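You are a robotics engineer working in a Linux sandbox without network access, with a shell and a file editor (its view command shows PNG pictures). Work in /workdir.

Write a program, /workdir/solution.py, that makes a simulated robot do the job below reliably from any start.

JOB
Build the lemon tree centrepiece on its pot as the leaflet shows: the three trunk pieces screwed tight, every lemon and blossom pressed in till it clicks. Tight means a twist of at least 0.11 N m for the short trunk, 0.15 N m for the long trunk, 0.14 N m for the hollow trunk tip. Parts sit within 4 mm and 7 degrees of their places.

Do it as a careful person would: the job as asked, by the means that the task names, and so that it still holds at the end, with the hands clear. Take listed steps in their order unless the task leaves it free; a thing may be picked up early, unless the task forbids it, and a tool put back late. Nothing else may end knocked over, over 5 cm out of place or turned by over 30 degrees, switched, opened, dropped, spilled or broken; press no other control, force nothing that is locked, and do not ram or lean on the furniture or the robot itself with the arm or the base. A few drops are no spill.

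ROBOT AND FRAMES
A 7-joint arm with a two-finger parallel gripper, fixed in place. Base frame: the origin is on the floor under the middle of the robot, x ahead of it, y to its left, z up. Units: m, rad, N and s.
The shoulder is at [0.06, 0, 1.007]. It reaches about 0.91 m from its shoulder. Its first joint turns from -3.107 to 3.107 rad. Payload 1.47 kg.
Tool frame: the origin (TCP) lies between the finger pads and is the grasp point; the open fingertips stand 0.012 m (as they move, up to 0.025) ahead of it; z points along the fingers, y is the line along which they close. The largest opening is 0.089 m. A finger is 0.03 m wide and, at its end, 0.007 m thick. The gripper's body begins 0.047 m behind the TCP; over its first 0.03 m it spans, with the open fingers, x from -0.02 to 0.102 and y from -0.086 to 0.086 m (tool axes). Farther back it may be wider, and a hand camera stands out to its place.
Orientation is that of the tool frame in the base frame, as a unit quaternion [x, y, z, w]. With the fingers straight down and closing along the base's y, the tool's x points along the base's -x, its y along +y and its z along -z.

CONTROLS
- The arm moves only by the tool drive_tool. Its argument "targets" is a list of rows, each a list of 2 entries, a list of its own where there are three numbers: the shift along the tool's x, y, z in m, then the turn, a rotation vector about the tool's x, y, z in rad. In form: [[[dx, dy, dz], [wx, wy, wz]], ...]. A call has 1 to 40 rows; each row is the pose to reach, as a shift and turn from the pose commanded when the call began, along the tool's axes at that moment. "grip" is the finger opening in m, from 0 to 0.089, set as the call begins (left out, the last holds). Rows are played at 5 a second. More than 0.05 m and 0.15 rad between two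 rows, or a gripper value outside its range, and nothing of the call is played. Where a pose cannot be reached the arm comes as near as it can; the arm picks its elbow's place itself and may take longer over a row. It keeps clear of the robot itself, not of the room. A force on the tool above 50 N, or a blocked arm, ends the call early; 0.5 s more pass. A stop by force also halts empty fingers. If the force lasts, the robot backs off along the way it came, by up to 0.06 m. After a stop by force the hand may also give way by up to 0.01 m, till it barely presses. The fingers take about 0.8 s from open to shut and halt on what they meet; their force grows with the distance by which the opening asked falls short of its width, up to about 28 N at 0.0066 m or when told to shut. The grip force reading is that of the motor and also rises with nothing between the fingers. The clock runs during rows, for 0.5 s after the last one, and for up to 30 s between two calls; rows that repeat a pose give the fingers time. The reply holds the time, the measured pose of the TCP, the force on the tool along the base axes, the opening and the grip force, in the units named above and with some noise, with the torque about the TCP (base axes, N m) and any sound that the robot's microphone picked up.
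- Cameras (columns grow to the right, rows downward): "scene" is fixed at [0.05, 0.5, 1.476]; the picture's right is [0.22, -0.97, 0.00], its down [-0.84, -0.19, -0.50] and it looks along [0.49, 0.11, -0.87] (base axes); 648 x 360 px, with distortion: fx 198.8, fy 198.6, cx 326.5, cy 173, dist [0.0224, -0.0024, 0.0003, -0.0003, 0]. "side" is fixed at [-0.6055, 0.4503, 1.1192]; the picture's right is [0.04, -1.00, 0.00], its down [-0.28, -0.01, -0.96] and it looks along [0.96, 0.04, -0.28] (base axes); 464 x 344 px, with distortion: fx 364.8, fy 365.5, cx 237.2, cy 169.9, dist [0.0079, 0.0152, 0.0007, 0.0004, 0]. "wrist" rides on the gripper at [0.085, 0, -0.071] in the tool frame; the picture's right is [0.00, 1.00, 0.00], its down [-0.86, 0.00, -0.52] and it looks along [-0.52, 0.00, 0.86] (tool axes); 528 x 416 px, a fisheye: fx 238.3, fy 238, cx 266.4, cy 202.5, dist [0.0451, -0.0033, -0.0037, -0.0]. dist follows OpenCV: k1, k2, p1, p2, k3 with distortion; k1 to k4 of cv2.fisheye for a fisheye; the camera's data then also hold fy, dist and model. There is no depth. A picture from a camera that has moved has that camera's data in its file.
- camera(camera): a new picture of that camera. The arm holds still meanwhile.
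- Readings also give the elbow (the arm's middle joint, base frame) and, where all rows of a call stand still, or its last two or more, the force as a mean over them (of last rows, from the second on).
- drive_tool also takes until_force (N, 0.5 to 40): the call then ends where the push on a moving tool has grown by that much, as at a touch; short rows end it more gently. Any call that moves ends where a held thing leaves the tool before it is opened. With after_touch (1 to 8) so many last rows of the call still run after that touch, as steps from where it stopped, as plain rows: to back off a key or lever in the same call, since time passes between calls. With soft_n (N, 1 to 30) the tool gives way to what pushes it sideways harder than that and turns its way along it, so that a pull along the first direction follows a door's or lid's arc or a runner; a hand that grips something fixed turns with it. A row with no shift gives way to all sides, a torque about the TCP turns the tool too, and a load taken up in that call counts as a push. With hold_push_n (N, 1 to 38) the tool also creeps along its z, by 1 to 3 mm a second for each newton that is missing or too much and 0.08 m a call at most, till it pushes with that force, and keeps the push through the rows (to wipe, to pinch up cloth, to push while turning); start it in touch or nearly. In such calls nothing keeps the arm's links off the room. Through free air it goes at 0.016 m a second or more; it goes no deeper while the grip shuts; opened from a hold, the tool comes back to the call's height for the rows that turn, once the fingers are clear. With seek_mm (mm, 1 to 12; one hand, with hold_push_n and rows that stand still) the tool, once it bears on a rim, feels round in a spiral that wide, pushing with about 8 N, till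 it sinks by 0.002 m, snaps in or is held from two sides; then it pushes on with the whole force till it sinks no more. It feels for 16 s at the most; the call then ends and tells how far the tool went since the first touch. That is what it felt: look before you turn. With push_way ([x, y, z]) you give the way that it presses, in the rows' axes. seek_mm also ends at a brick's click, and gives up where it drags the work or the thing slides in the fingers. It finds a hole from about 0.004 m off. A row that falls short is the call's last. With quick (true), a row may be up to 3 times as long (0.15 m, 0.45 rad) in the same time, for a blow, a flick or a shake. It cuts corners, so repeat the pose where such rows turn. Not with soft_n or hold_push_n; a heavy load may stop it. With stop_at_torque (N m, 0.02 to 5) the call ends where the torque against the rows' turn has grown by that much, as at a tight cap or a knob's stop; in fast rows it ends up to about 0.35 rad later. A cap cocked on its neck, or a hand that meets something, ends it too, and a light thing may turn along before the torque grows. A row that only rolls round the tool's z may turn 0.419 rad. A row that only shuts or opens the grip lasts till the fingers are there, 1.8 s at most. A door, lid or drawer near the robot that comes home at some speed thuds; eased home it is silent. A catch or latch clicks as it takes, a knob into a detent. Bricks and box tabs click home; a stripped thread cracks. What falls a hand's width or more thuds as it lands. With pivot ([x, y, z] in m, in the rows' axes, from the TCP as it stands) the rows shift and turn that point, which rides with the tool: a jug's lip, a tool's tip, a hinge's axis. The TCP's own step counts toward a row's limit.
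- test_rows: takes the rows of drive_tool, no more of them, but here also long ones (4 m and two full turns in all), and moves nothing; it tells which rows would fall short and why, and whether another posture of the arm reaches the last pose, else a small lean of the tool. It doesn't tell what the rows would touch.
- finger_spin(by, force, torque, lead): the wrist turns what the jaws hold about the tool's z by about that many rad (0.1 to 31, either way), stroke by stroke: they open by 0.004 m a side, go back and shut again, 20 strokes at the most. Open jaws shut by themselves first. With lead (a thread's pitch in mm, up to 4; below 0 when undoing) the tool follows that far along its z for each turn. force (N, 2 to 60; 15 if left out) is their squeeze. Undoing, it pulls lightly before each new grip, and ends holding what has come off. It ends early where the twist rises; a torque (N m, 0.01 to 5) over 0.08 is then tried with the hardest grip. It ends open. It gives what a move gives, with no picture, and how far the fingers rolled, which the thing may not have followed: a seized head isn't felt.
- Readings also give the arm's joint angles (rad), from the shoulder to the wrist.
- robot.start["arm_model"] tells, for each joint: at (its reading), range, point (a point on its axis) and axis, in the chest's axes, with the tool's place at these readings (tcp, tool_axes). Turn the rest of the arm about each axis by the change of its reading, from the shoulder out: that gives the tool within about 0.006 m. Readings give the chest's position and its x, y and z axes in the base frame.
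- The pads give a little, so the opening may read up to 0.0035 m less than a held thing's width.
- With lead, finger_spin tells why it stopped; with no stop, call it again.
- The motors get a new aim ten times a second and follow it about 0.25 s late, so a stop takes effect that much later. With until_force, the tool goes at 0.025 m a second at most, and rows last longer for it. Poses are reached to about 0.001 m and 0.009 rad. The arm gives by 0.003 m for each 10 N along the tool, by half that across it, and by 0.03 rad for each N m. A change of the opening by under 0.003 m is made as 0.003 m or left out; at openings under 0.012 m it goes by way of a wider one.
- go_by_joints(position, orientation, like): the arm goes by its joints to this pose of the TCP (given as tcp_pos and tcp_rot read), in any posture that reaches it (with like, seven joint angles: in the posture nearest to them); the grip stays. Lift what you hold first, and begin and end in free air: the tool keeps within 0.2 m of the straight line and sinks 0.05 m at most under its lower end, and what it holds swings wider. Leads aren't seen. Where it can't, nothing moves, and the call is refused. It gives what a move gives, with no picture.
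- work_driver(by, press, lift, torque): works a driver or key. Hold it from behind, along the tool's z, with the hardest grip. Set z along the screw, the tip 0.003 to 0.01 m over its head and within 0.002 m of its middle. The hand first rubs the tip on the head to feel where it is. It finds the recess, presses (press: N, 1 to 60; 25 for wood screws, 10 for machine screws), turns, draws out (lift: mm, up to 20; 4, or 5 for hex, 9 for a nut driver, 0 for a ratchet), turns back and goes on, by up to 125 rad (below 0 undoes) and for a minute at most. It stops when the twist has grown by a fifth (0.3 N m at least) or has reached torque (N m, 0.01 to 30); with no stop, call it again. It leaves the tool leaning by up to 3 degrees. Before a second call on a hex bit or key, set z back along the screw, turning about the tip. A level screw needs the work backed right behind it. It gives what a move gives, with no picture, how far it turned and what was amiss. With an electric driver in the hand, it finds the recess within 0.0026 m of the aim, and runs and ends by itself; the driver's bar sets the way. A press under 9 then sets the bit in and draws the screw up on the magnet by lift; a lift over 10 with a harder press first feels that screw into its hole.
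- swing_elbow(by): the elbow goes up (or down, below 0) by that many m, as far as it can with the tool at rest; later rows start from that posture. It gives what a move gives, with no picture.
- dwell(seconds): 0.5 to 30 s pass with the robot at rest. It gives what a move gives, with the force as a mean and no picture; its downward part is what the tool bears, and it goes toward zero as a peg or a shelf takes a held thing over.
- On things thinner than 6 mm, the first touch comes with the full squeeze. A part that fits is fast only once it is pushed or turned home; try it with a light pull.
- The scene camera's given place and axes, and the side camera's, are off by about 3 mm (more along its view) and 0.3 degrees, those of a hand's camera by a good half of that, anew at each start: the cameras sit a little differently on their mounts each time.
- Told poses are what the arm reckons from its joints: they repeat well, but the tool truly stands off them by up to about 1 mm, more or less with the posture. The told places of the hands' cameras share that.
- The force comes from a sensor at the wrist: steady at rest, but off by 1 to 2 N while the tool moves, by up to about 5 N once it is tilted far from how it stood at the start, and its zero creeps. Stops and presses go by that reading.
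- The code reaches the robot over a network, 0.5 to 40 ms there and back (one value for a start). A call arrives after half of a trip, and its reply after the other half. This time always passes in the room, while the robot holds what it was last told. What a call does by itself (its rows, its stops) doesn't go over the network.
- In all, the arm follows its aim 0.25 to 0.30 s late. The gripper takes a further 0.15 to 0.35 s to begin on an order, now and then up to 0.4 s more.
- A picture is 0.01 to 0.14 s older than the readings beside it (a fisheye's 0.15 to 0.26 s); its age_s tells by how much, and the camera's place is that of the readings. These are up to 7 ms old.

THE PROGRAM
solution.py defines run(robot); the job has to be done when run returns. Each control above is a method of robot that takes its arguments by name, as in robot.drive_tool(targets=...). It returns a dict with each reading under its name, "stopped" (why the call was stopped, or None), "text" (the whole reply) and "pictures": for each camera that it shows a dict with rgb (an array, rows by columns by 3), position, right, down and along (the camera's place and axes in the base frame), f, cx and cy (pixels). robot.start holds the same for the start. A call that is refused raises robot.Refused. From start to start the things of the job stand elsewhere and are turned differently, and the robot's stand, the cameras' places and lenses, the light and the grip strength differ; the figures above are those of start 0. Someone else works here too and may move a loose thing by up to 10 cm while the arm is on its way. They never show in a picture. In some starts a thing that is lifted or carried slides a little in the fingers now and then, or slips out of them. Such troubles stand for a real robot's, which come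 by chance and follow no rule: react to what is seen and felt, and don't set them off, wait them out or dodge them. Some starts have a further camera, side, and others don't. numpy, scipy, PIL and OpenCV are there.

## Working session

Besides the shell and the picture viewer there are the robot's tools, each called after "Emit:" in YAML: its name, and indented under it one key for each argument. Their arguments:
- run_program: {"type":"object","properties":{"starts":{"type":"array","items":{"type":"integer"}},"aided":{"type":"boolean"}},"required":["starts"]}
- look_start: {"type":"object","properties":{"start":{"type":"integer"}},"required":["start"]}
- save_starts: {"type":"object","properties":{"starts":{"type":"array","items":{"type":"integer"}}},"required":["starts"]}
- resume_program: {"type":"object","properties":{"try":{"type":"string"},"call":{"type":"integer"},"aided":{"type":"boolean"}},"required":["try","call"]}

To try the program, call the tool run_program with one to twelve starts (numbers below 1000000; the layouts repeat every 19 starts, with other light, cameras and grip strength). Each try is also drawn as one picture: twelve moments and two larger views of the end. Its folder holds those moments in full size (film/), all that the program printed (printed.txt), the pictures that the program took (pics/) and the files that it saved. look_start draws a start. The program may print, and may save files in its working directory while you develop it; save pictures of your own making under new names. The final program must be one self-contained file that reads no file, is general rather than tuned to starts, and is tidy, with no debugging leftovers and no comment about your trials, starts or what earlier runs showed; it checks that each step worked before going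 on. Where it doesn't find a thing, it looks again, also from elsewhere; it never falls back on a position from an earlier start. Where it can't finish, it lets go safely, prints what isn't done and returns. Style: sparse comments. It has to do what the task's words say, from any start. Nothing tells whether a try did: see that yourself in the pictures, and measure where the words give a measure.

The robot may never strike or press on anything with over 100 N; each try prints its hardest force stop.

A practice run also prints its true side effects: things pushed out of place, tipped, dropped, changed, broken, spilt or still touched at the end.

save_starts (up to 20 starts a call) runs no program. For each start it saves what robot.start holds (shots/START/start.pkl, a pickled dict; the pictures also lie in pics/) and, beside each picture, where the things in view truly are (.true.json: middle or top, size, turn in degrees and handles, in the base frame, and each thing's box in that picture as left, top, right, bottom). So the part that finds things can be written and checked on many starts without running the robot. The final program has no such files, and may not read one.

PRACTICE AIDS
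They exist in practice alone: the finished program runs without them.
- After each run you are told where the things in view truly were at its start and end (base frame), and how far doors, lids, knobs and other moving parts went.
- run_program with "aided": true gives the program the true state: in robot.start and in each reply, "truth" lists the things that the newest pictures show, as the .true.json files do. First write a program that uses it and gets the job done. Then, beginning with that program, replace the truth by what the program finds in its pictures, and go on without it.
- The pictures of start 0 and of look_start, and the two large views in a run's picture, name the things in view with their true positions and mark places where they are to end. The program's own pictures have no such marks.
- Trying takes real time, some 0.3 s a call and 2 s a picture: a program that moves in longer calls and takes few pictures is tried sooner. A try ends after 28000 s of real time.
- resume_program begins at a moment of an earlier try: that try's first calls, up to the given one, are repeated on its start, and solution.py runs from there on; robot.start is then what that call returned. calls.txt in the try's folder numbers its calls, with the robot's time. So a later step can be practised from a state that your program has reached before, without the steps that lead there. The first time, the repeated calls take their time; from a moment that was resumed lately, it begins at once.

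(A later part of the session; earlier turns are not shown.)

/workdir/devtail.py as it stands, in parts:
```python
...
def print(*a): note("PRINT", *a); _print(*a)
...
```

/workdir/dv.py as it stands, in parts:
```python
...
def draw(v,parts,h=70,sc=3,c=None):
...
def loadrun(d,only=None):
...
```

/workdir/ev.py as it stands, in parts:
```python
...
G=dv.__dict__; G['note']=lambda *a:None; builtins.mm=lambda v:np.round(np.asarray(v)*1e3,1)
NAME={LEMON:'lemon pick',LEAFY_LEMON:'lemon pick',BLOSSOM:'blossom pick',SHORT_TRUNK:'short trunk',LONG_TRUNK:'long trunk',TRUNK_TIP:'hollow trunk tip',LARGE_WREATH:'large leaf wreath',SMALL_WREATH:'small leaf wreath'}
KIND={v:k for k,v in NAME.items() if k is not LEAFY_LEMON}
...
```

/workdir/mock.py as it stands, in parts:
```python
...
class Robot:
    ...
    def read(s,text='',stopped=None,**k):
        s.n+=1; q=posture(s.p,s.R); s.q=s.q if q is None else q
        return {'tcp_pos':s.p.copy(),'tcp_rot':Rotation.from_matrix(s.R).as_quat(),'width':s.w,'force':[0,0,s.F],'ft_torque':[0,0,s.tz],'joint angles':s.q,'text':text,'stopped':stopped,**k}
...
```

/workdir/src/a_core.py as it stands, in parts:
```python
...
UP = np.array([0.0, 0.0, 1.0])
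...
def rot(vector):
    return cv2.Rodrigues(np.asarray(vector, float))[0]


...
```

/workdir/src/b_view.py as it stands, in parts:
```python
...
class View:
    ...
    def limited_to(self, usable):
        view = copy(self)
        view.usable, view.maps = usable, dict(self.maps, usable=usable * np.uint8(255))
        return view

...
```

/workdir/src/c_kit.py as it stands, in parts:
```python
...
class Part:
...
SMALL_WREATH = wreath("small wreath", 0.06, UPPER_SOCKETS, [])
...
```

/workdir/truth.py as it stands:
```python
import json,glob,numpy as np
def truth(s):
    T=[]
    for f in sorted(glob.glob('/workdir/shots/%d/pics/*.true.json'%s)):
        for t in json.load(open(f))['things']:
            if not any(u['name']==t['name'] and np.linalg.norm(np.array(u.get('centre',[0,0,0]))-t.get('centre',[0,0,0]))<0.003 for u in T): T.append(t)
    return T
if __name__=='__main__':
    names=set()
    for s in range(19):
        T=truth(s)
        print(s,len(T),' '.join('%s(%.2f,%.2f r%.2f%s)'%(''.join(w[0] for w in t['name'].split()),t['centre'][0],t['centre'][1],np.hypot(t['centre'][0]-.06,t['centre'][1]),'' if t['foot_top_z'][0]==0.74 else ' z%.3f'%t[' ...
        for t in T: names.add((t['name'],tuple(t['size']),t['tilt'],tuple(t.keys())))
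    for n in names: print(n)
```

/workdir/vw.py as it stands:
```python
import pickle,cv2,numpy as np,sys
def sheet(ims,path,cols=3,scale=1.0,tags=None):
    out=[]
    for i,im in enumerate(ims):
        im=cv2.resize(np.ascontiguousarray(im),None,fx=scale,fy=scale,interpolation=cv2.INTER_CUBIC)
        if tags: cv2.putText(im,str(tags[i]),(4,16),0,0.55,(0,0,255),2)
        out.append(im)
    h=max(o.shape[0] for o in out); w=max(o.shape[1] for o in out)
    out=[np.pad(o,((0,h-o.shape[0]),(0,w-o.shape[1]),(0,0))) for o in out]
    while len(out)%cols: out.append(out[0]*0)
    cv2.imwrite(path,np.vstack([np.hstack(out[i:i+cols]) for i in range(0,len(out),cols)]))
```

```bash
cd /workdir; cat lg.sh; for s in 51 52 53 54 55 56 61 62; do echo "== $s $(tail -1 runs/024_start$s/log.txt) chaos: $(grep -c CHAOS runs/024_start$s/log.txt)"; done; grep -v '   >' runs/024_start51/log.txt | awk '/plan small/{f=1} f' | grep -v found | cut -c1-200 | head -70
```

```text
sed -E 's/ q \[[^]]*\]//; s/stopped in row ([0-9]+): the force on the tool changed.{0,25}/STOP\1/; s/ T \[[^]]*\]//' $1 | grep -v -E "^jump|^grip 0.0[4-9]|^\[\]$" | cut -c1-${2:-220}
== 51 #1313 END real 2118 s chaos: 0
== 52 #1535 END real 2686 s chaos: 4
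== 53 #1966 END real 3454 s chaos: 0
== 54 #1901 END real 3213 s chaos: 4
== 55 #2448 END real 4151 s chaos: 4
== 56 #1527 END real 2715 s chaos: 0
== 61 #1447 END real 2587 s chaos: 0
== 62 #2162 END real 3767 s chaos: 4
#833 plan small wreath [0.5754 0.4508 0.7401] score 1.38 tilt -0.00 entry 0.046
#833 detours ()
#840 measure small wreath [-0.2 -0.4 -2.4] [ 0.   0.  -1.8] 0.58 [0.5753 0.4504 0.7377] | true-me [0.7 1.6 2.3] tilt 0/0.0
#840 measure small wreath [-0.2 -0.4 -2.4] [ 0.   0.  -1.8] 0.58 [0.5753 0.4504 0.7377] | true-me [0.7 1.6 2.3] tilt 0/0.0
#845 measure small wreath [-0.8  0.3  0.7] [-0.  -0.   0.7] 0.57 [0.5744 0.4507 0.7384] | true-me [1.6 1.3 1.6] tilt 0/0.0
#845 measure small wreath [-0.3 -0.2 -1.1] [ 0.   0.  -3.5] 0.57 [0.5751 0.4506 0.739 ] | true-me [0.9 1.4 1. ] tilt 0/0.0
#849 measure small wreath [-1.5  0.3 -2.2] [-0.   0.   2.9] 0.29 [0.5736 0.4509 0.7368] | true-me [2.4 1.1 3.2] tilt 0/0.0
#849 measure small wreath [-0.6 -0.1 -1.4] [-0.   0.  -4.9] 0.52 [0.5748 0.4506 0.7387] | true-me [1.2 1.4 1.3] tilt 0/0.0
#857 held True [ 0.1 -0.1  0.2] [ 0.7 -0.4  0.3] 0.25 | true-me [1.  1.8 1. ] tilt 0/0.3
#857 held False [-0.5 -0.1  1.4] [-0.5 15.5  0.8] 0.32 | true-me [1.9 1.9 2.1] tilt 0/0.7
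#861 held False [0.  0.1 0.1] [ 0.1 -0.5  2.2] 0.16 | true-me [1.6 1.8 1.4] tilt 0/0.0
#861 held True [-1.3 -0.6  4.6] [-0.6 34.2 -5.6] 0.24 | true-me [3.6 2.  6. ] tilt 0/2.0
#865 held True [-0.  -0.   0.1] [ 0.1  0.2 -1.2] 0.23 | true-me [3.8 2.7 5.8] tilt 2/0.1
#865 held False [-1.  -0.5  1.1] [ -1.7 -16.   -3.6] 0.30 | true-me [4.7 2.6 6.8] tilt 2/1.0
#874 peck 0 [-0.4 -0.6 -4.2] [ 0.19 -0.15  0.01]
#877 down [ 0.1 -0.4 41.2] 4.619999999999999
#877 PRINT Setback: the small wreath does not come to its seat
#883 held True [-0.  -0.1  0.1] [-0.5 -0.  -0.5] 0.25 | true-me [4.2 2.7 6.1] tilt 2/0.1
#883 held False [-1.  -0.5  0.9] [ -1.8 -19.4  -1.8] 0.30 | true-me [5.1 2.7 6.9] tilt 2/1.2
#887 held True [-0.   0.   0.1] [-0.   0.1 -0.5] 0.25 | true-me [3.9 2.5 6.5] tilt 2/0.1
#887 held False [-0.9 -0.3  1.1] [ -1.4 -14.5  -3.3] 0.28 | true-me [4.7 2.5 7.5] tilt 2/0.9
#896 peck 0 [-0.4 -0.2 -4.8] [ 0.07 -0.06 -0.08]
#900 down [ 0.1  0.2 41.1] 4.8500000000000005
#900 PRINT Setback: the small wreath does not come to its seat
#906 held True [-0. -0.  0.] [-0.3  0.   0.2] 0.27 | true-me [ 4.3 -0.6  5.5] tilt 2/0.3
#906 held False [-1.6 -0.4  0.6] [ -1.1 -41.9  -6.7] 0.30 | true-me [ 4.9 -1.4  6. ] tilt 2/2.3
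#910 held True [-0.1 -0.   0. ] [-0.3  0.1  0.9] 0.28 | true-me [ 3.7 -0.9  5.4] tilt 2/0.3
#910 held False [-1.2 -0.3  0.5] [ -0.7 -33.3  -5. ] 0.30 | true-me [ 4.2 -1.5  5.8] tilt 2/2.2
#958 tree [-4.   0.   1.4] 0.38848415
#958 round 9 6 6 []
#958 plan small wreath [ 0.5642 -0.2014  0.7391] score 1.38 tilt -0.00 entry 0.046
#958 detours ()
#964 measure small wreath [-0.5 -0.7 -2.2] [ 0. -0. -2.] 0.59 [ 0.5636 -0.202   0.7369] | true-me [2.4 0.  3.1] tilt 0/0.0
#964 measure small wreath [-0.5 -0.7 -2.2] [ 0. -0. -2.] 0.59 [ 0.5636 -0.202   0.7369] | true-me [2.4 0.  3.1] tilt 0/0.0
#969 measure small wreath [-0.9  0.4  0.3] [ 0.   0.  -1.5] 0.41 [ 0.5627 -0.2017  0.7372] | true-me [ 3.3 -0.3  2.8] tilt 0/0.0
#969 measure small wreath [-0.6 -0.7 -1. ] [-0.  0. -1.] 0.55 [ 0.5636 -0.202   0.7381] | true-me [2.4 0.  1.9] tilt 0/0.0
#975 measure small wreath [-1.1  0.8 -0.4] [ 0.   0.  -2.2] 0.21 [ 0.5625 -0.2012  0.7377] | true-me [ 3.5 -0.8  2.3] tilt 0/0.0
#975 PRINT Setback: the small wreath is not where it was
#1013 tree [-4.   0.   1.4] 0.377107
#1013 round 9 6 6 []
#1013 plan small wreath [ 0.5644 -0.2014  0.7391] score 1.38 tilt 0.00 entry 0.046
#1013 detours ()
#1019 measure small wreath [-0.6 -0.2 -1.9] [-0.  -0.   1.8] 0.60 [ 0.5638 -0.2016  0.7372] | true-me [ 2.2 -0.4  2.8] tilt 0/0.0
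#1019 measure small wreath [-0.6 -0.2 -1.9] [-0.  -0.   1.8] 0.60 [ 0.5638 -0.2016  0.7372] | true-me [ 2.2 -0.4  2.8] tilt 0/0.0
#1024 measure small wreath [-1.   0.1  0.4] [ 0.   0.  -3.2] 0.46 [ 0.5628 -0.2015  0.7376] | true-me [ 3.2 -0.5  2.4] tilt 0/0.0
#1024 measure small wreath [-0.8 -0.4 -0.8] [-0.   0.   1.9] 0.55 [ 0.5636 -0.2017  0.7383] | true-me [ 2.4 -0.3  1.7] tilt 0/0.0
#1032 measure small wreath [-1.3  0.8 -0.9] [-0.   0.  -2.9] 0.26 [ 0.5623 -0.201   0.7375] | true-me [ 3.7 -1.   2.5] tilt 0/0.0
#1032 measure small wreath [-0.9 -0.4 -0.7] [-0.  0.  3.] 0.47 [ 0.5635 -0.2018  0.7384] | true-me [ 2.5 -0.2  1.6] tilt 0/0.0
#1040 held False [0.  0.  0.1] [-0.2  0.6  4.7] 0.15 | true-me [3.1 0.1 2.1] tilt 0/0.2
#1040 held True [-1.9 -0.6  3.4] [ -1.2 -35.2  -5. ] 0.32 | true-me [ 4.  -1.2  5.5] tilt 0/2.3
#1044 held True [-0.  -0.   0.1] [-0.5 -0.2 -0.9] 0.28 | true-me [4.8 2.  6.3] tilt 2/0.2
#1044 held False [-0.7 -0.4  2.7] [-1.  16.  -2.5] 0.29 | true-me [5.7 2.  9. ] tilt 2/0.9
#1048 held True [-0.  -0.   0.1] [-0.5  0.  -0.3] 0.27 | true-me [3.9 2.5 5.4] tilt 2/0.3
#1048 held False [-0.8 -0.3  2.3] [-1.1  7.6 -3.1] 0.29 | true-me [4.7 2.6 7.6] tilt 2/0.5
#1056 peck 0 [ 0.3 -0.1 -4.2] [-0.14 -0.09  0.07]
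#1060 down [ 0.8  0.  41.6] 4.95
#1060 PRINT Setback: the small wreath does not come to its seat
#1066 held True [-0.   0.   0.1] [-0.4 -0.2 -0.8] 0.28 | true-me [5.  2.4 6.2] tilt 2/0.1
#1066 held False [-0.6 -0.2  2.3] [-0.9 11.  -3.1] 0.30 | true-me [5.7 2.5 8.4] tilt 2/0.6
#1070 held True [-0.  -0.   0.1] [-0.5 -0.2 -0.1] 0.27 | true-me [4.9 2.7 6.2] tilt 2/0.2
#1070 held False [-0.6 -0.2  2.2] [-0.9 13.1 -2.8] 0.29 | true-me [5.6 2.8 8.3] tilt 2/0.9
#1079 peck 0 [-0.6 -0.3 -4.3] [0.11 0.27 0.11]
#1082 down [-0.2 -0.2 41.4] 4.470000000000001
#1082 PRINT Setback: the small wreath does not come to its seat
#1088 held True [-0.1 -0.   0. ] [-0.2 -0.6  1. ] 0.34 | true-me [ 3.9 -1.8  6.1] tilt 2/0.2
#1088 held False [-1.1 -0.4  1.2] [ -0.3 -16.   -0. ] 0.33 | true-me [ 4.5 -2.5  7.3] tilt 2/1.0
#1092 held True [-0.1 -0.   0. ] [-0.2 -0.8  0.4] 0.35 | true-me [ 3.7 -1.2  5.4] tilt 2/0.2
#1092 held False [-1.  -0.3  0.9] [ -0.2 -16.1  -0.2] 0.34 | true-me [ 4.2 -1.8  6.4] tilt 2/1.0
#1141 tree [-4.   0.   1.4] 0.3802103
#1141 round 9 6 6 []
```

View /workdir/runs/024_start56/film.png

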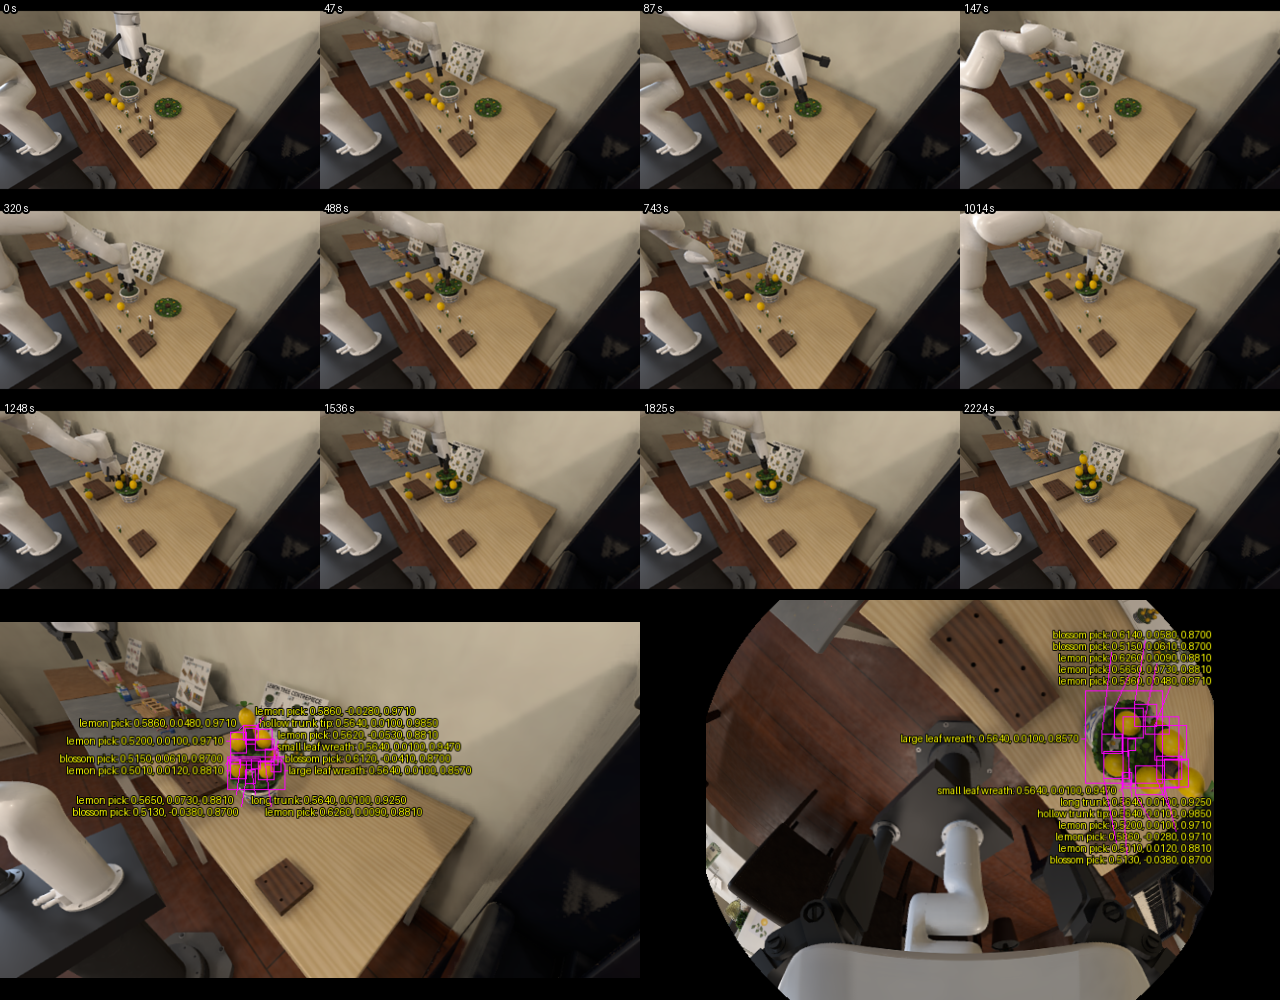

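```bash
cd /workdir && for s in 53 54 55 56 61 62; do echo "== $s"; grep -v '   >' runs/024_start$s/log.txt | awk '/plan small/{f=1} /plan trunk tip.*entry 0.016/{f=0} f' | grep -v "found\|detours\|False" | cut -c1-170 | awk '!(/measure/ && !seen[$1]++ )' | head -16; done; cat > /tmp/b.py <<'E'
from dv import *
ims=[]
for r,rng in (('024_start51',(838,866)),):
    V=loadrun(r,rng)
    for n,v in V.items():
        t=[t for t in v.truth if t['name']=='small leaf wreath'][0]
        p=Part(SMALL_WREATH,np.array(t['centre'])-.015*UP,rot(np.radians(t['yaw'])*UP))
        im=draw(v.limited_to(v.round_fingers),[p],130,2); cv2.putText(im,str(n),(3,14),0,.5,(0,0,255),1); ims.append(im)
sheet(ims,'v/a.png',3)
E
python3 -c "exec(open('/tmp/b.py').read())"
```

```text
== 53
#804 plan small wreath [0.3662 0.5184 0.7398] score 1.38 tilt 0.00 entry 0.046
#810 measure small wreath [ 0.3 -0.7 -2.7] [ 0.  -0.  -2.1] 0.58 [0.3665 0.5178 0.7371] | true-me [0.5 1.2 2.9] tilt 0/0.0
#815 measure small wreath [ 0.1 -0.7 -1.1] [ 0.  -0.  -2.3] 0.63 [0.3663 0.5177 0.7387] | true-me [0.7 1.3 1.3] tilt 0/0.0
#820 measure small wreath [-0.  -0.9 -1. ] [ 0.  -0.  -3.5] 0.54 [0.3662 0.5175 0.7388] | true-me [0.8 1.5 1.2] tilt 0/0.0
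#827 held True [-0.1  0.1  0. ] [0.1 2.5 1.5] 0.38 | true-me [1.  1.  1.1] tilt 0/0.1
#831 held True [-0.1  0.1  0. ] [0.  1.8 0. ] 0.37 | true-me [1.6 0.8 1.9] tilt 0/0.1
#835 held True [-0.1  0.1  0.1] [-0.3  0.6 -1.4] 0.35 | true-me [1.6 1.  1.1] tilt 0/0.2
#839 peck 0 [-0.1 -0.2 -0.3] [-0.19 -0.05  2.15]
#846 peck 1 [ 0.2  0.  -0.4] [-0.65 -0.2   3.01]
#853 peck 2 [-0.2  0.6 -0.3] [ 0.03 -0.13  2.65]
#860 peck 3 [ 0.2 -0.2 -0.4] [-0.06  0.09  1.97]
#868 peck 4 [-0.7 -0.7 -4.5] [ 0.   -0.18  0.06]
#873 down [-1.3 -0.7 -0.3] 4.21
== 54
#941 plan small wreath [0.6576 0.3717 0.7395] score 1.38 tilt 0.00 entry 0.046
#948 measure small wreath [-0.5  0.3 -2.1] [ 0.  -0.   1.2] 0.58 [0.6571 0.372  0.7374] | true-me [0.9 0.  2.6] tilt 0/0.0
#953 measure small wreath [-0.6  0.3 -1. ] [-0.  -0.  -0.2] 0.49 [0.657  0.372  0.7385] | true-me [1.  0.  1.5] tilt 0/0.0
#957 measure small wreath [-0.8  0.2 -0.7] [-0.  -0.  -1.1] 0.45 [0.6568 0.3719 0.7388] | true-me [1.2 0.1 1.2] tilt 0/0.0
#965 held True [-0.3  0.9  2.1] [-0.5 35.   5.9] 0.30 | true-me [1.7 0.7 2.7] tilt 0/2.0
#969 held True [ 1.4 -0.1 -2.5] [ 0.4  6.1 -5.9] 0.35 | true-me [ 0.7  0.9 -0.1] tilt 2/0.4
#973 held True [0.1 0.1 0. ] [ 0.5 -0.1 -2.7] 0.30 | true-me [ 1.  -0.1  0.5] tilt 2/0.2
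#982 peck 0 [ 0.6 -0.4 -4.1] [-0.04 -0.35  0.08]
#993 down [ 0.6 -0.2  1.1] 5.239999999999999
== 55
#1122 plan small wreath [ 0.5887 -0.2332  0.7382] score 1.38 tilt -0.00 entry 0.046
#1129 measure small wreath [-1.   1.  -1.1] [-0.  -0.   1.5] 0.59 [ 0.5877 -0.2322  0.7371] | true-me [-0.7 -0.8  2.9] tilt 0/0.0
#1134 measure small wreath [-1.1  1.1  0.5] [-0.  -0.   1.2] 0.58 [ 0.5876 -0.232   0.7387] | true-me [-0.6 -1.   1.3] tilt 0/0.0
#1139 measure small wreath [-1.2  1.2  0.7] [-0.  -0.   0.5] 0.52 [ 0.5874 -0.2319  0.7388] | true-me [-0.4 -1.1  1.2] tilt 0/0.0
#1147 held True [-1.3  0.7  0.9] [ 0.4 12.2  0.8] 0.34 | true-me [ 0.5 -1.7  1.9] tilt 0/0.3
#1151 held True [-0.1 -0.1 -0.1] [-0.6  1.2 -1. ] 0.30 | true-me [ 1.1 -2.4  2.2] tilt 0/0.3
#1155 held True [-0. -0. -0.] [-0.4 -0.   0. ] 0.27 | true-me [ 1.9 -1.7  1.6] tilt 0/0.2
#1161 peck 0 [ 0.1 -0.  -1.3] [ 0.05 -0.11  2.2 ]
#1168 peck 1 [-0.2 -0.1 -1.5] [ 0.06 -0.09  1.78]
#1174 peck 2 [ 0.2 -0.4 -1.1] [0.1  0.16 1.51]
#1181 peck 3 [ 0.3  0.9 -1.3] [-0.18  0.22  2.61]
#1188 peck 4 [ 0.   0.4 -1.5] [-0.51  0.54  3.37]
#1192 peck 5 [-0.8  0.7 -1.3] [-0.16  0.16  2.26]
#1197 peck 6 [-1.  -0.4 -1.5] [-0.44  0.43  3.13]
#1204 peck 7 [ 0.7  0.2 -1.3] [-0.36  0.42  2.98]
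#1210 peck 8 [-0.1  0.8 -1.1] [-0.36  0.48  2.75]
== 56
#963 plan small wreath [0.6397 0.1628 0.7393] score 1.38 tilt 0.00 entry 0.046
#970 measure small wreath [ 0.3  0.1 -1.9] [ 0.   0.  -0.9] 0.59 [0.64   0.1629 0.7375] | true-me [-0.   1.1  2.5] tilt 0/0.0
#976 measure small wreath [ 0.2  0.1 -1.3] [ 0.   0.  -0.3] 0.60 [0.6399 0.1629 0.7381] | true-me [0.1 1.1 1.9] tilt 0/0.0
#980 measure small wreath [ 0.2  0.1 -0.7] [ 0.   0.  -0.2] 0.59 [0.6399 0.163  0.7386] | true-me [0.1 1.  1.4] tilt 0/0.0
#985 held True [-0.1  0.  -0. ] [-0.4  2.5 -0.8] 0.57 | true-me [0.2 1.4 0.8] tilt 0/0.1
#990 held True [-0.1 -0.2 -0. ] [-0.6  1.7  1.7] 0.39 | true-me [1.5 0.3 1.1] tilt 0/0.0
#994 held True [-0.5  0.3  0.5] [ 0.5 -4.  -1.3] 0.45 | true-me [ 2.  -0.3  1.9] tilt 0/0.2
#1002 peck 0 [ 0.5  0.2 -0.9] [ 0.02 -0.05  2.74]
#1011 peck 1 [-0.4 -0.4 -5.3] [0.03 0.11 0.08]
#1017 down [-0.2 -0.3 -0.7] 5.41
== 61
#875 plan small wreath [0.6975 0.3025 0.7397] score 1.38 tilt -0.00 entry 0.046
#882 measure small wreath [-0.8 -0.2 -2.1] [ 0.  -0.   0.7] 0.59 [0.6968 0.3023 0.7376] | true-me [0.2 0.7 2.4] tilt 0/0.0
#887 measure small wreath [-1.4 -0.2 -0.2] [ 0.  -0.   0.9] 0.54 [0.6962 0.3023 0.7395] | true-me [0.8 0.7 0.5] tilt 0/0.0
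#891 measure small wreath [-1.6 -0.5 -0.5] [ 0.  -0.   0.9] 0.51 [0.696  0.3021 0.7392] | true-me [1.  0.9 0.8] tilt 0/0.0
#895 held True [-0.  -0.2  0.1] [-0.9  3.1 -1.3] 0.42 | true-me [1.2 1.1 0.6] tilt 0/0.2
#899 held True [-0.2  0.1 -0.1] [ 0.4  3.8 -2. ] 0.32 | true-me [ 1.3 -0.3  0.4] tilt 1/0.3
#903 held True [-0.  0.  0.] [-0.2  1.7  0.3] 0.32 | true-me [ 1.2 -0.3  0.1] tilt 0/0.4
#912 peck 0 [-0.6  0.1 -4.8] [-0.23 -0.53  0.13]
#927 down [-0.4 -0.1  0.1] 5.25
== 62
#1425 plan small wreath [0.6636 0.2738 0.7394] score 1.37 tilt 0.00 entry 0.046
#1432 measure small wreath [-0.1 -0.6  1.1] [ 0.  -0.  19.7] 0.58 [0.6635 0.2732 0.7405] | true-me [ 0.5 -1.2 -0.5] tilt 0/0.0
#1438 measure small wreath [-1.2 -1.1 -2.2] [ 0.  -0.   3.3] 0.52 [0.6624 0.2727 0.7372] | true-me [ 1.6 -0.7  2.8] tilt 0/0.0
#1442 measure small wreath [-1.2 -0.8 -2.1] [ 0. -0.  1.] 0.51 [0.6623 0.2729 0.7373] | true-me [ 1.7 -0.9  2.7] tilt 0/0.0
#1450 held True [ 0.1 -0.1  0.2] [-0.6  1.6 -2.6] 0.39 | true-me [ 0.5 -0.3  2.6] tilt 0/0.1
#1455 held True [ 0.  -0.   0.1] [-0.8  1.8 -1.7] 0.26 | true-me [ 0.7 -0.7  2.9] tilt 0/0.2
#1459 held True [-0.  0.  0.] [-0.6  1.8 -1. ] 0.27 | true-me [ 1.1 -0.2  2.7] tilt 1/0.3
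#1468 peck 0 [ 0.  -0.5 -4.6] [-0.27 -0.14  0.09]
#1486 down [-0.2 -0.2  0.1] 5.45
```

View /workdir/v/a.png

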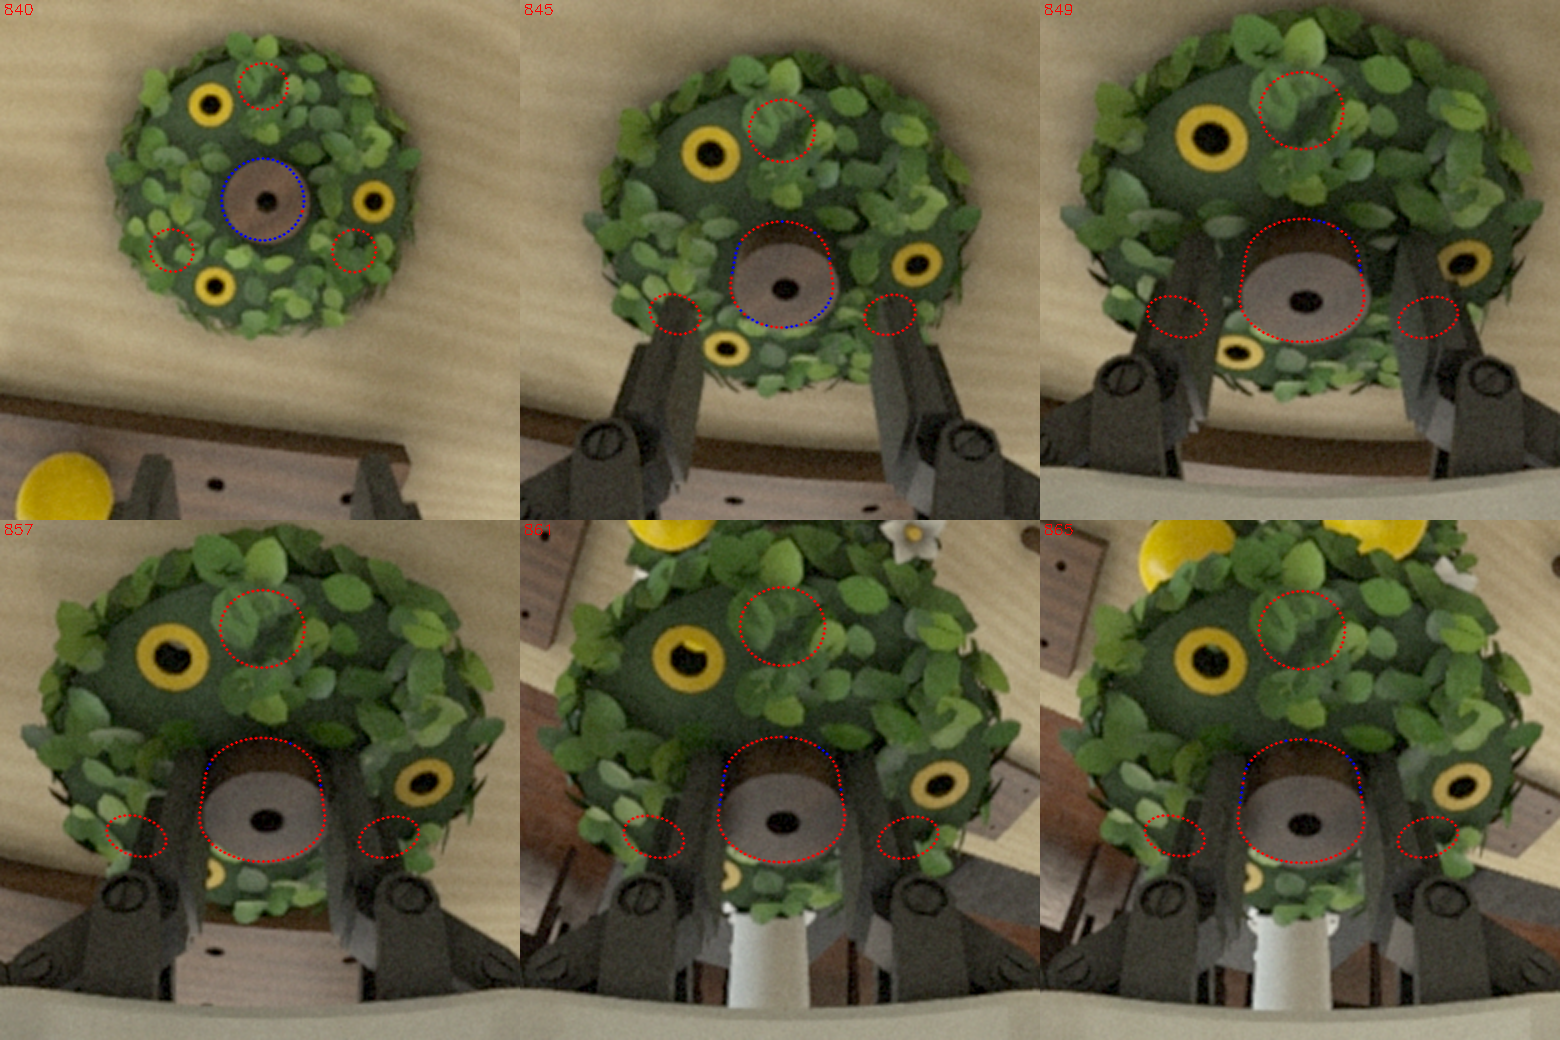

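```bash
cd /workdir && cat > st.py <<'E'
"""One line per part: grip, pecks, final offset, setbacks."""
import sys,re,glob
for d in sorted(sum((glob.glob('/workdir/runs/'+a+'*') for a in sys.argv[1:]),[])):
    out=[]; pecks=0
    for l in open(d+'/log.txt'):
        n,_,l=l.partition(' ')
        if l.startswith('plan'): m=re.match(r'plan (.*?) \[.*tilt (\S+) entry (\S+)',l); last=m
        elif l.startswith('peck'): pecks+=1
        elif l.startswith('held True') and prev.startswith('held False'): out.append('slid')
        elif l.startswith('detours'): out.append('\n  %s %s t%s%s'%(n,last.group(1),last.group(2),'' if '()' in l else l[7:].strip()))
        elif l.startswith('down'): out.append('p%d %s'%(pecks,re.sub(' +',' ',l[5:l.index(']')+1]))); pecks=0
        elif l.startswith('pressed'): out.append('F%.0f c%s'%(float(l.split('[')[2].split(']')[0].split()[2]),l.split()[-1]))
        elif l.startswith('topped'): out.append('TOPPED c'+l.split()[-1])
        elif l.startswith('twists'): t=[float(x) for x in l[8:-2].split()]; out.append('tw%d:%.2f'%(len(t),max(t)))
        elif l.startswith('PRINT'): out.append('%s!%s%s'%(n,l[6:].replace('Setback: ','').replace('the ','').strip()[:32],' p%d'%pecks if pecks else '')); pecks=0
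        prev=l
    s=' '.join(out).replace('t-0.00','').replace('t0.00','').replace('[ ','[').replace(' ]',']')
    print(d[-7:],s if len(sys.argv)>2 and 0 else s.replace('\n  ','| '))
E
python3 st.py 024
```

```text
start51 | #75 short trunk  p1 [-0.2 -0.4 5.7] tw12:0.24 | #160 large wreath  p1 [0.4 -0.1 0.5] | #215 long trunk  p1 [-0.9 -0.4 5.] tw12:0.19 tw6:0.27 | #306 lemon  p1 [0.7 -0.4 0.5] F19 c1 | #367 lemon  p1 [0.5 0.5 1.2] F19 c1 | #426 lemon  p2 [0.8 -0.9 1.] F19 c1 | #490 lemon  p2 [-0.2 0.2 0.8] F22 c1 | #555 blossom t0.30 p5 [1. 0.1 0.2] F19 c1 | #639 blossom t0.30 slid p2 [0.8 -0. 0.9] F17 c1 | #704 blossom t0.30 slid p1 [0.3 0.6 0.3] F19 c1 | #764 blossom t0.30 slid p3 [0.4 -0.4 -0.5] F16 c1 | #833 small wreath  slid p1 [0.1 -0.4 41.2] #877!small wreath does not come to it p1 [0.1 0.2 41.1] #900!small wreath does not come to it | #958 small wreath  #975!small wreath is not where it was | #1013 small wreath  slid p1 [0.8 0. 41.6] #1060!small wreath does not come to it p1 [-0.2 -0.2 41.4] #1082!small wreath does not come to it | #1141 small wreath  slid #1287!small wreath does not go in p16 #1287!Stopped: small wreath does not g #1313!Not done: lemon, lemon, lemon, s
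start52 slid | #263 short trunk  p1 [-0.3 -0.1 5.8] tw7:0.30 tw3:0.32 | #343 large wreath  p1 [0.5 0.1 0.3] | #400 long trunk  p1 [0. -0.2 5.3] tw12:0.21 tw1:0.31 | #484 lemon t-1.57 slid p1 [0.4 -0.5 0.8] F18 c1 | #542 lemon  slid #675!lemon does not go in p16 p24 [-2. 2. 3.1] F22 c1 | #874 lemon  p1 [1.1 0.2 0.1] F21 c1 | #929 lemon  #1071!lemon does not go in p16 #1258!lemon does not go in p28 slid | #1390 lemon t0.90 p8 [0.7 -0.7 0.9] F19 c1 | #1497 blossom t1.57 #1517!there is no free way #1519!there is no free way #1521!there is no free way #1523!there is no free way #1525!there is no free way #1527!there is no free way #1527!SKIPPED blossom there is no free | #1528 blossom t0.30 #1529!there is no free way #1530!table cannot be overlooked #1530!table cannot be overlooked #1530!table cannot be overlooked #1530!table cannot be overlooked #1530!table cannot be overlooked #1530!SKIPPED blossom table cannot be  | #1530 blossom t0.30 #1531!there is no free way #1531!table cannot be overlooked #1531!table cannot be overlooked #1531!table cannot be overlooked #1531!table cannot be overlooked #1531!table cannot be overlooked #1531!SKIPPED blossom table cannot be  | #1531 blossom t0.30 #1532!there is no free way #1532!table cannot be overlooked #1532!table cannot be overlooked #1532!table cannot be overlooked #1532!table cannot be overlooked #1532!table cannot be overlooked #1532!SKIPPED blossom table cannot be  | #1532 small wreath  #1533!there is no free way #1533!table cannot be overlooked #1533!table cannot be overlooked #1533!table cannot be overlooked #1533!table cannot be overlooked #1533!table cannot be overlooked #1533!Stopped: table cannot be overloo #1535!Stopped: there is no free way #1535!Not done: lemon, lemon, lemon, b
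start53 | #75 short trunk  p1 [-0.1 -0.2 5.5] tw6:0.30 tw1:0.45 | #153 large wreath t-0.15 p1 [0.8 0.1 1.4] | #214 long trunk  p1 [0.2 -0.3 5.4] tw10:0.28 tw10:0.28 | #305 lemon t0.15 p1 [0.6 0.7 0.2] F19 c1 | #364 lemon  p1 [0.8 0.4 -0.1] F18 c1 | #428 lemon  p2 [-0.7 0.2 1.2] F18 c1 | #491 lemon  p1 [0.5 -0.1 0.6] F18 c1 | #551 blossom t-0.30 slid p2 [1.4 -0.1 -0.2] F15 c1 | #618 blossom t0.30 slid p3 [-0.7 -0.4 -0.5] F17 c1 | #690 blossom t0.30 p1 [1.2 -0. -1.1] F17 c1 | #748 blossom t-0.30 slid p1 [0.8 0.4 0.9] F18 c1 | #804 small wreath  p5 [-1.3 -0.7 -0.3] | #889 trunk tip  p1 [1. -0.4 6.4] tw12:0.17 tw12:0.23 tw3:0.28 | #989 lemon  p1 [0.4 -0.2 0.5] F20 c1 | #1049 lemon  #1060!lemon is not where it was | #1108 lemon t-0.90 #1243!lemon does not go in p16 #1445!lemon does not go in p28 #1452!there is no free way #1454!there is no free way #1456!there is no free way #1456!SKIPPED lemon there is no free w | #1457 lemon  #1458!there is no free way #1459!table cannot be overlooked #1460!table cannot be overlooked | #1491 lemon t-1.20 #1512!there is no free way #1514!there is no free way | #1571 lemon  p3 [0.6 1.2 2.2] F17 c1 | #1641 leafy lemon  #1783!leafy lemon does not go in p16 p22 [1.4 -1.8 1.4] F17 c1 #1966!Not done: lemon
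start54 #92!Setback blossom is not where it  #133!Setback leafy lemon is not where | #188 short trunk  p1 [-0.1 -0.1 6.] tw12:0.26 tw1:0.27 | #266 large wreath  slid p1 [0.5 -0.2 0.4] | #319 long trunk  p1 [0.2 -0.5 5.1] tw12:0.21 tw2:0.27 | #399 lemon t0.15 slid p8 [-1.8 -0. 0.9] F16 c1 | #503 lemon  p3 [0.5 0.7 1.2] F18 c1 | #575 lemon  p1 [0.3 0.5 0.5] F18 c1 | #636 lemon  p1 [0.1 0.3 0.] F20 c1 | #694 blossom t0.30 slid slid p2 [-0.1 0.5 0.6] F19 c1 | #756 blossom t0.30 p1 [0.7 0.3 -0.9] F15 c1 | #813 blossom t0.30 p1 [0.3 -0. -0.6] F18 c1 | #871 blossom t0.30 slid p3 [0.8 -0.6 -0.9] F17 c1 | #941 small wreath  slid slid p1 [0.6 -0.2 1.1] | #1009 trunk tip t0.30 p3 [1.4 1.2 6.5] tw12:0.29 tw12:0.23 tw12:0.22 | #1131 lemon t-0.75 #1154!there is no free way #1156!there is no free way slid | #1242 lemon t1.20 p1 [0.4 -0.1 3.1] F19 c1 | #1296 lemon t-0.52 p7 [1.8 -0.2 1.5] F18 c1 #1398!no lemon was found | #1451 lemon t0.45 #1466!lemon is not where it was | #1505 lemon t0.45 #1515!lemon is not where it was | #1554 lemon t-0.42 #1560!there is no free way | #1598 lemon t0.45 #1613!lemon is not where it was | #1652 lemon t0.45 #1666!lemon is not where it was #1666!SKIPPED lemon lemon is not where | #1666 leafy lemon t-0.75 #1681!leafy lemon is not where it was #1719!no leafy lemon can be reached | #1771 leafy lemon t-0.62 #1786!hand met something #1824!no leafy lemon can be reached #1860!no leafy lemon can be reached #1896!no leafy lemon can be reached #1896!SKIPPED leafy lemon no leafy lem #1901!Not done: lemon, leafy lemon
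start55 | #215 short trunk  p3 [-0.7 0.8 5.3] tw8:0.27 tw3:0.32 | #308 large wreath t-0.15 p2 [0.5 -0. 0.3] | #382 long trunk  p1 [-0.6 0.2 5.6] tw12:0.19 tw12:0.25 tw7:0.27 | #487 lemon  p1 [0.1 -0.7 1.2] F20 c1 | #538 lemon  p3 [0.8 -0.3 1.4] F21 c1 | #609 lemon  p2 [-0.2 -0.4 1.4] F17 c1 | #677 lemon  p4 [-0.9 0.3 1.7] F19 c1 | #753 blossom t0.75 slid p1 [-0.2 -1.1 2.4] F14 c1 | #810 blossom t1.35 #952!blossom does not go in p16 p2 [0.6 1.7 5.] F12 c1 | #992 blossom t0.30 slid p3 [0.3 0.7 -0.5] F18 c1 | #1063 blossom t0.30 slid p1 [-0. -0.4 0.2] F18 c1 | #1122 small wreath  slid p10 [-1.2 1.1 -1.4] | #1240 trunk tip  p1 [0.4 -0.7 7.] tw12:0.23 tw12:0.22 tw12:0.21 | #1349 lemon  #1492!lemon does not go in p16 p19 [1.6 2.2 2.8] F18 c1 | #1648 lemon  p3 [-0.8 -0.9 2.6] F18 c1 | #1716 lemon t1.20('lay',) | #1807 lemon t1.20 slid #1830!small wreath is not where it was p1 [0.6 -0.6 6.7] F13 c1 | #1862 leafy lemon  slid #2002!leafy lemon does not go in p16 #2201!leafy lemon does not go in p28 | #2272 leafy lemon t1.35 #2277!there is no free way | #2327 leafy lemon t1.35 #2332!there is no free way | #2382 leafy lemon t1.35 #2387!there is no free way | #2438 leafy lemon t1.35 #2443!there is no free way #2443!SKIPPED leafy lemon there is no  #2448!Not done: leafy lemon
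start56 | #111 short trunk  p2 [0. -0.1 5.9] tw9:0.31 tw4:0.29 | #199 large wreath  p1 [0.5 0. 0.6] | #252 long trunk  p1 [0.2 -0.5 4.7] tw12:0.19 tw6:0.27 | #337 lemon  p1 [0.2 -0.4 -0.2] F21 c1 | #401 lemon  p1 [0.4 0.5 0.6] F17 c1 | #456 lemon  p2 [0.7 -0.6 0.4] F18 c1 | #520 lemon  p1 [-0.1 -0.1 0.6] F19 c1 | #579 blossom t0.30 p2 [-0.1 0.3 -0.1] F18 c1 | #644 blossom t0.30 p1 [0.5 0.1 -0.5] F17 c1 | #707 blossom t0.30 slid p16 [1.7 1.6 -0.9] F16 c1 | #868 blossom t0.30 slid p6 [1. -1.1 -0.5] F18 c1 | #963 small wreath  slid p2 [-0.2 -0.3 -0.7] | #1032 trunk tip t0.30 p1 [0.1 0.6 5.6] tw12:0.15 tw12:0.16 tw12:0.14 #1131!trunk tip does not come tight tw12:0.17 tw12:0.16 tw12:0.19 | #1234 lemon  p1 [1. 0.9 1.3] F18 c1 | #1289 lemon  #1305!lemon is not where it was | #1356 lemon t-1.20 p1 [0.4 -1. 2.] F22 c1 | #1411 lemon  p1 [0.4 0.1 1.] F19 c1 | #1464 leafy lemon  p1 [0.2 -0. 1.7] F19 c1 #1527!The lemon tree is built.
start61 | #155 short trunk  p1 [-0.5 -0.2 5.8] tw12:0.24 | #231 large wreath  p1 [0.2 0.1 0.7] | #290 long trunk  p1 [0.6 0. 5.1] tw12:0.16 tw12:0.26 | #388 lemon  p1 [0.6 0.2 0.3] F22 c1 | #446 lemon  p1 [0.6 0.1 0.6] F20 c1 | #510 lemon  p1 [0.4 0.2 0.1] F19 c1 | #570 lemon  p1 [0.2 -0.3 0.4] F18 c1 | #627 blossom t0.30 p2 [0.1 0.1 -0.5] F17 c1 | #687 blossom t0.30 slid p1 [0.9 0. 0.1] F16 c1 | #743 blossom t0.30 p2 [-0.4 -0.1 0.3] F15 c1 | #809 blossom t0.30 p2 [-0.2 -0.3 -0.4] F18 c1 | #875 small wreath  p1 [-0.4 -0.1 0.1] | #943 trunk tip t0.15 p1 [-0.1 -0.4 6.4] tw12:0.23 tw12:0.21 tw12:0.20 | #1054 lemon t-0.42 #1065!lemon is not where it was | #1116 lemon t-1.57 p1 [0.3 0.2 1.1] F20 c1 | #1167 lemon t-0.15 p2 [1.4 0.6 1.9] F18 c1 | #1231 lemon t-0.15 p1 [0.5 1.1 1.4] F21 c1 | #1292 leafy lemon t-0.62 #1321!trunk tip is not where it was #1326!trunk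 tip is not where it was | #1383 leafy lemon  p1 [0.1 0.6 0.7] F17 c1 #1447!The lemon tree is built.
start62 | #256 short trunk  p1 [-0.2 0. 5.4] tw8:0.31 tw8:0.27 tw8:0.30 | #361 large wreath  p1 [-0.1 0.2 0.] | #418 long trunk  p1 [-0.4 -0.2 5.3] tw12:0.24 tw12:0.26 tw8:0.28 | #527 lemon t-1.20 p2 [0.5 -0.3 1.] F18 c1 | #592 lemon  p1 [0.6 0.2 0.6] F20 c1 | #651 lemon  p1 [0.3 0.2 0.3] F17 c1 | #704 lemon  p2 [-0.5 0.1 1.] F22 c1 | #768 blossom t-1.57 #796!large wreath is not where it was #803!large wreath is not where it was slid | #871 blossom t0.30 p8 [1.3 -0.8 1.4] F17 c1 | #973 blossom t-0.30 p2 [0.7 0.2 -0.1] F16 c1 | #1037 blossom t0.30 slid p1 [0.3 -0.1 -0.] F18 c1 | #1099 blossom t0.60('lay',) #1113!hand met something | #1162 blossom t0.60('lay',) #1176!hand met something | #1225 blossom t0.60('lay',) #1238!hand met something | #1287 blossom t0.60('lay',) #1301!hand met something | #1350 blossom t0.60('lay',) #1363!hand met something | #1412 blossom t0.60('lay',) #1425!hand met something #1425!SKIPPED blossom hand met somethi | #1425 small wreath  p1 [-0.2 -0.2 0.1] | #1501 trunk tip t-0.15 p1 [-0.3 -0. 6.1] tw12:0.13 tw10:0.28 tw10:0.27 | #1613 lemon  slid p1 [0.4 -0.2 2.] F20 c1 | #1675 lemon  p6 [1. -0.7 2.9] F20 c1 | #1766 lemon  p2 [0.3 0.9 1.3] F22 c1 #1828!no leafy lemon was found | #1888 leafy lemon t1.35 #1893!there is no free way | #1954 leafy lemon t1.35 #1959!there is no free way | #2020 leafy lemon t1.35 #2025!there is no free way | #2086 leafy lemon t1.35 #2091!there is no free way | #2152 leafy lemon t1.35 #2157!there is no free way #2157!SKIPPED leafy lemon there is no  #2162!Not done: blossom, leafy lemon
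```

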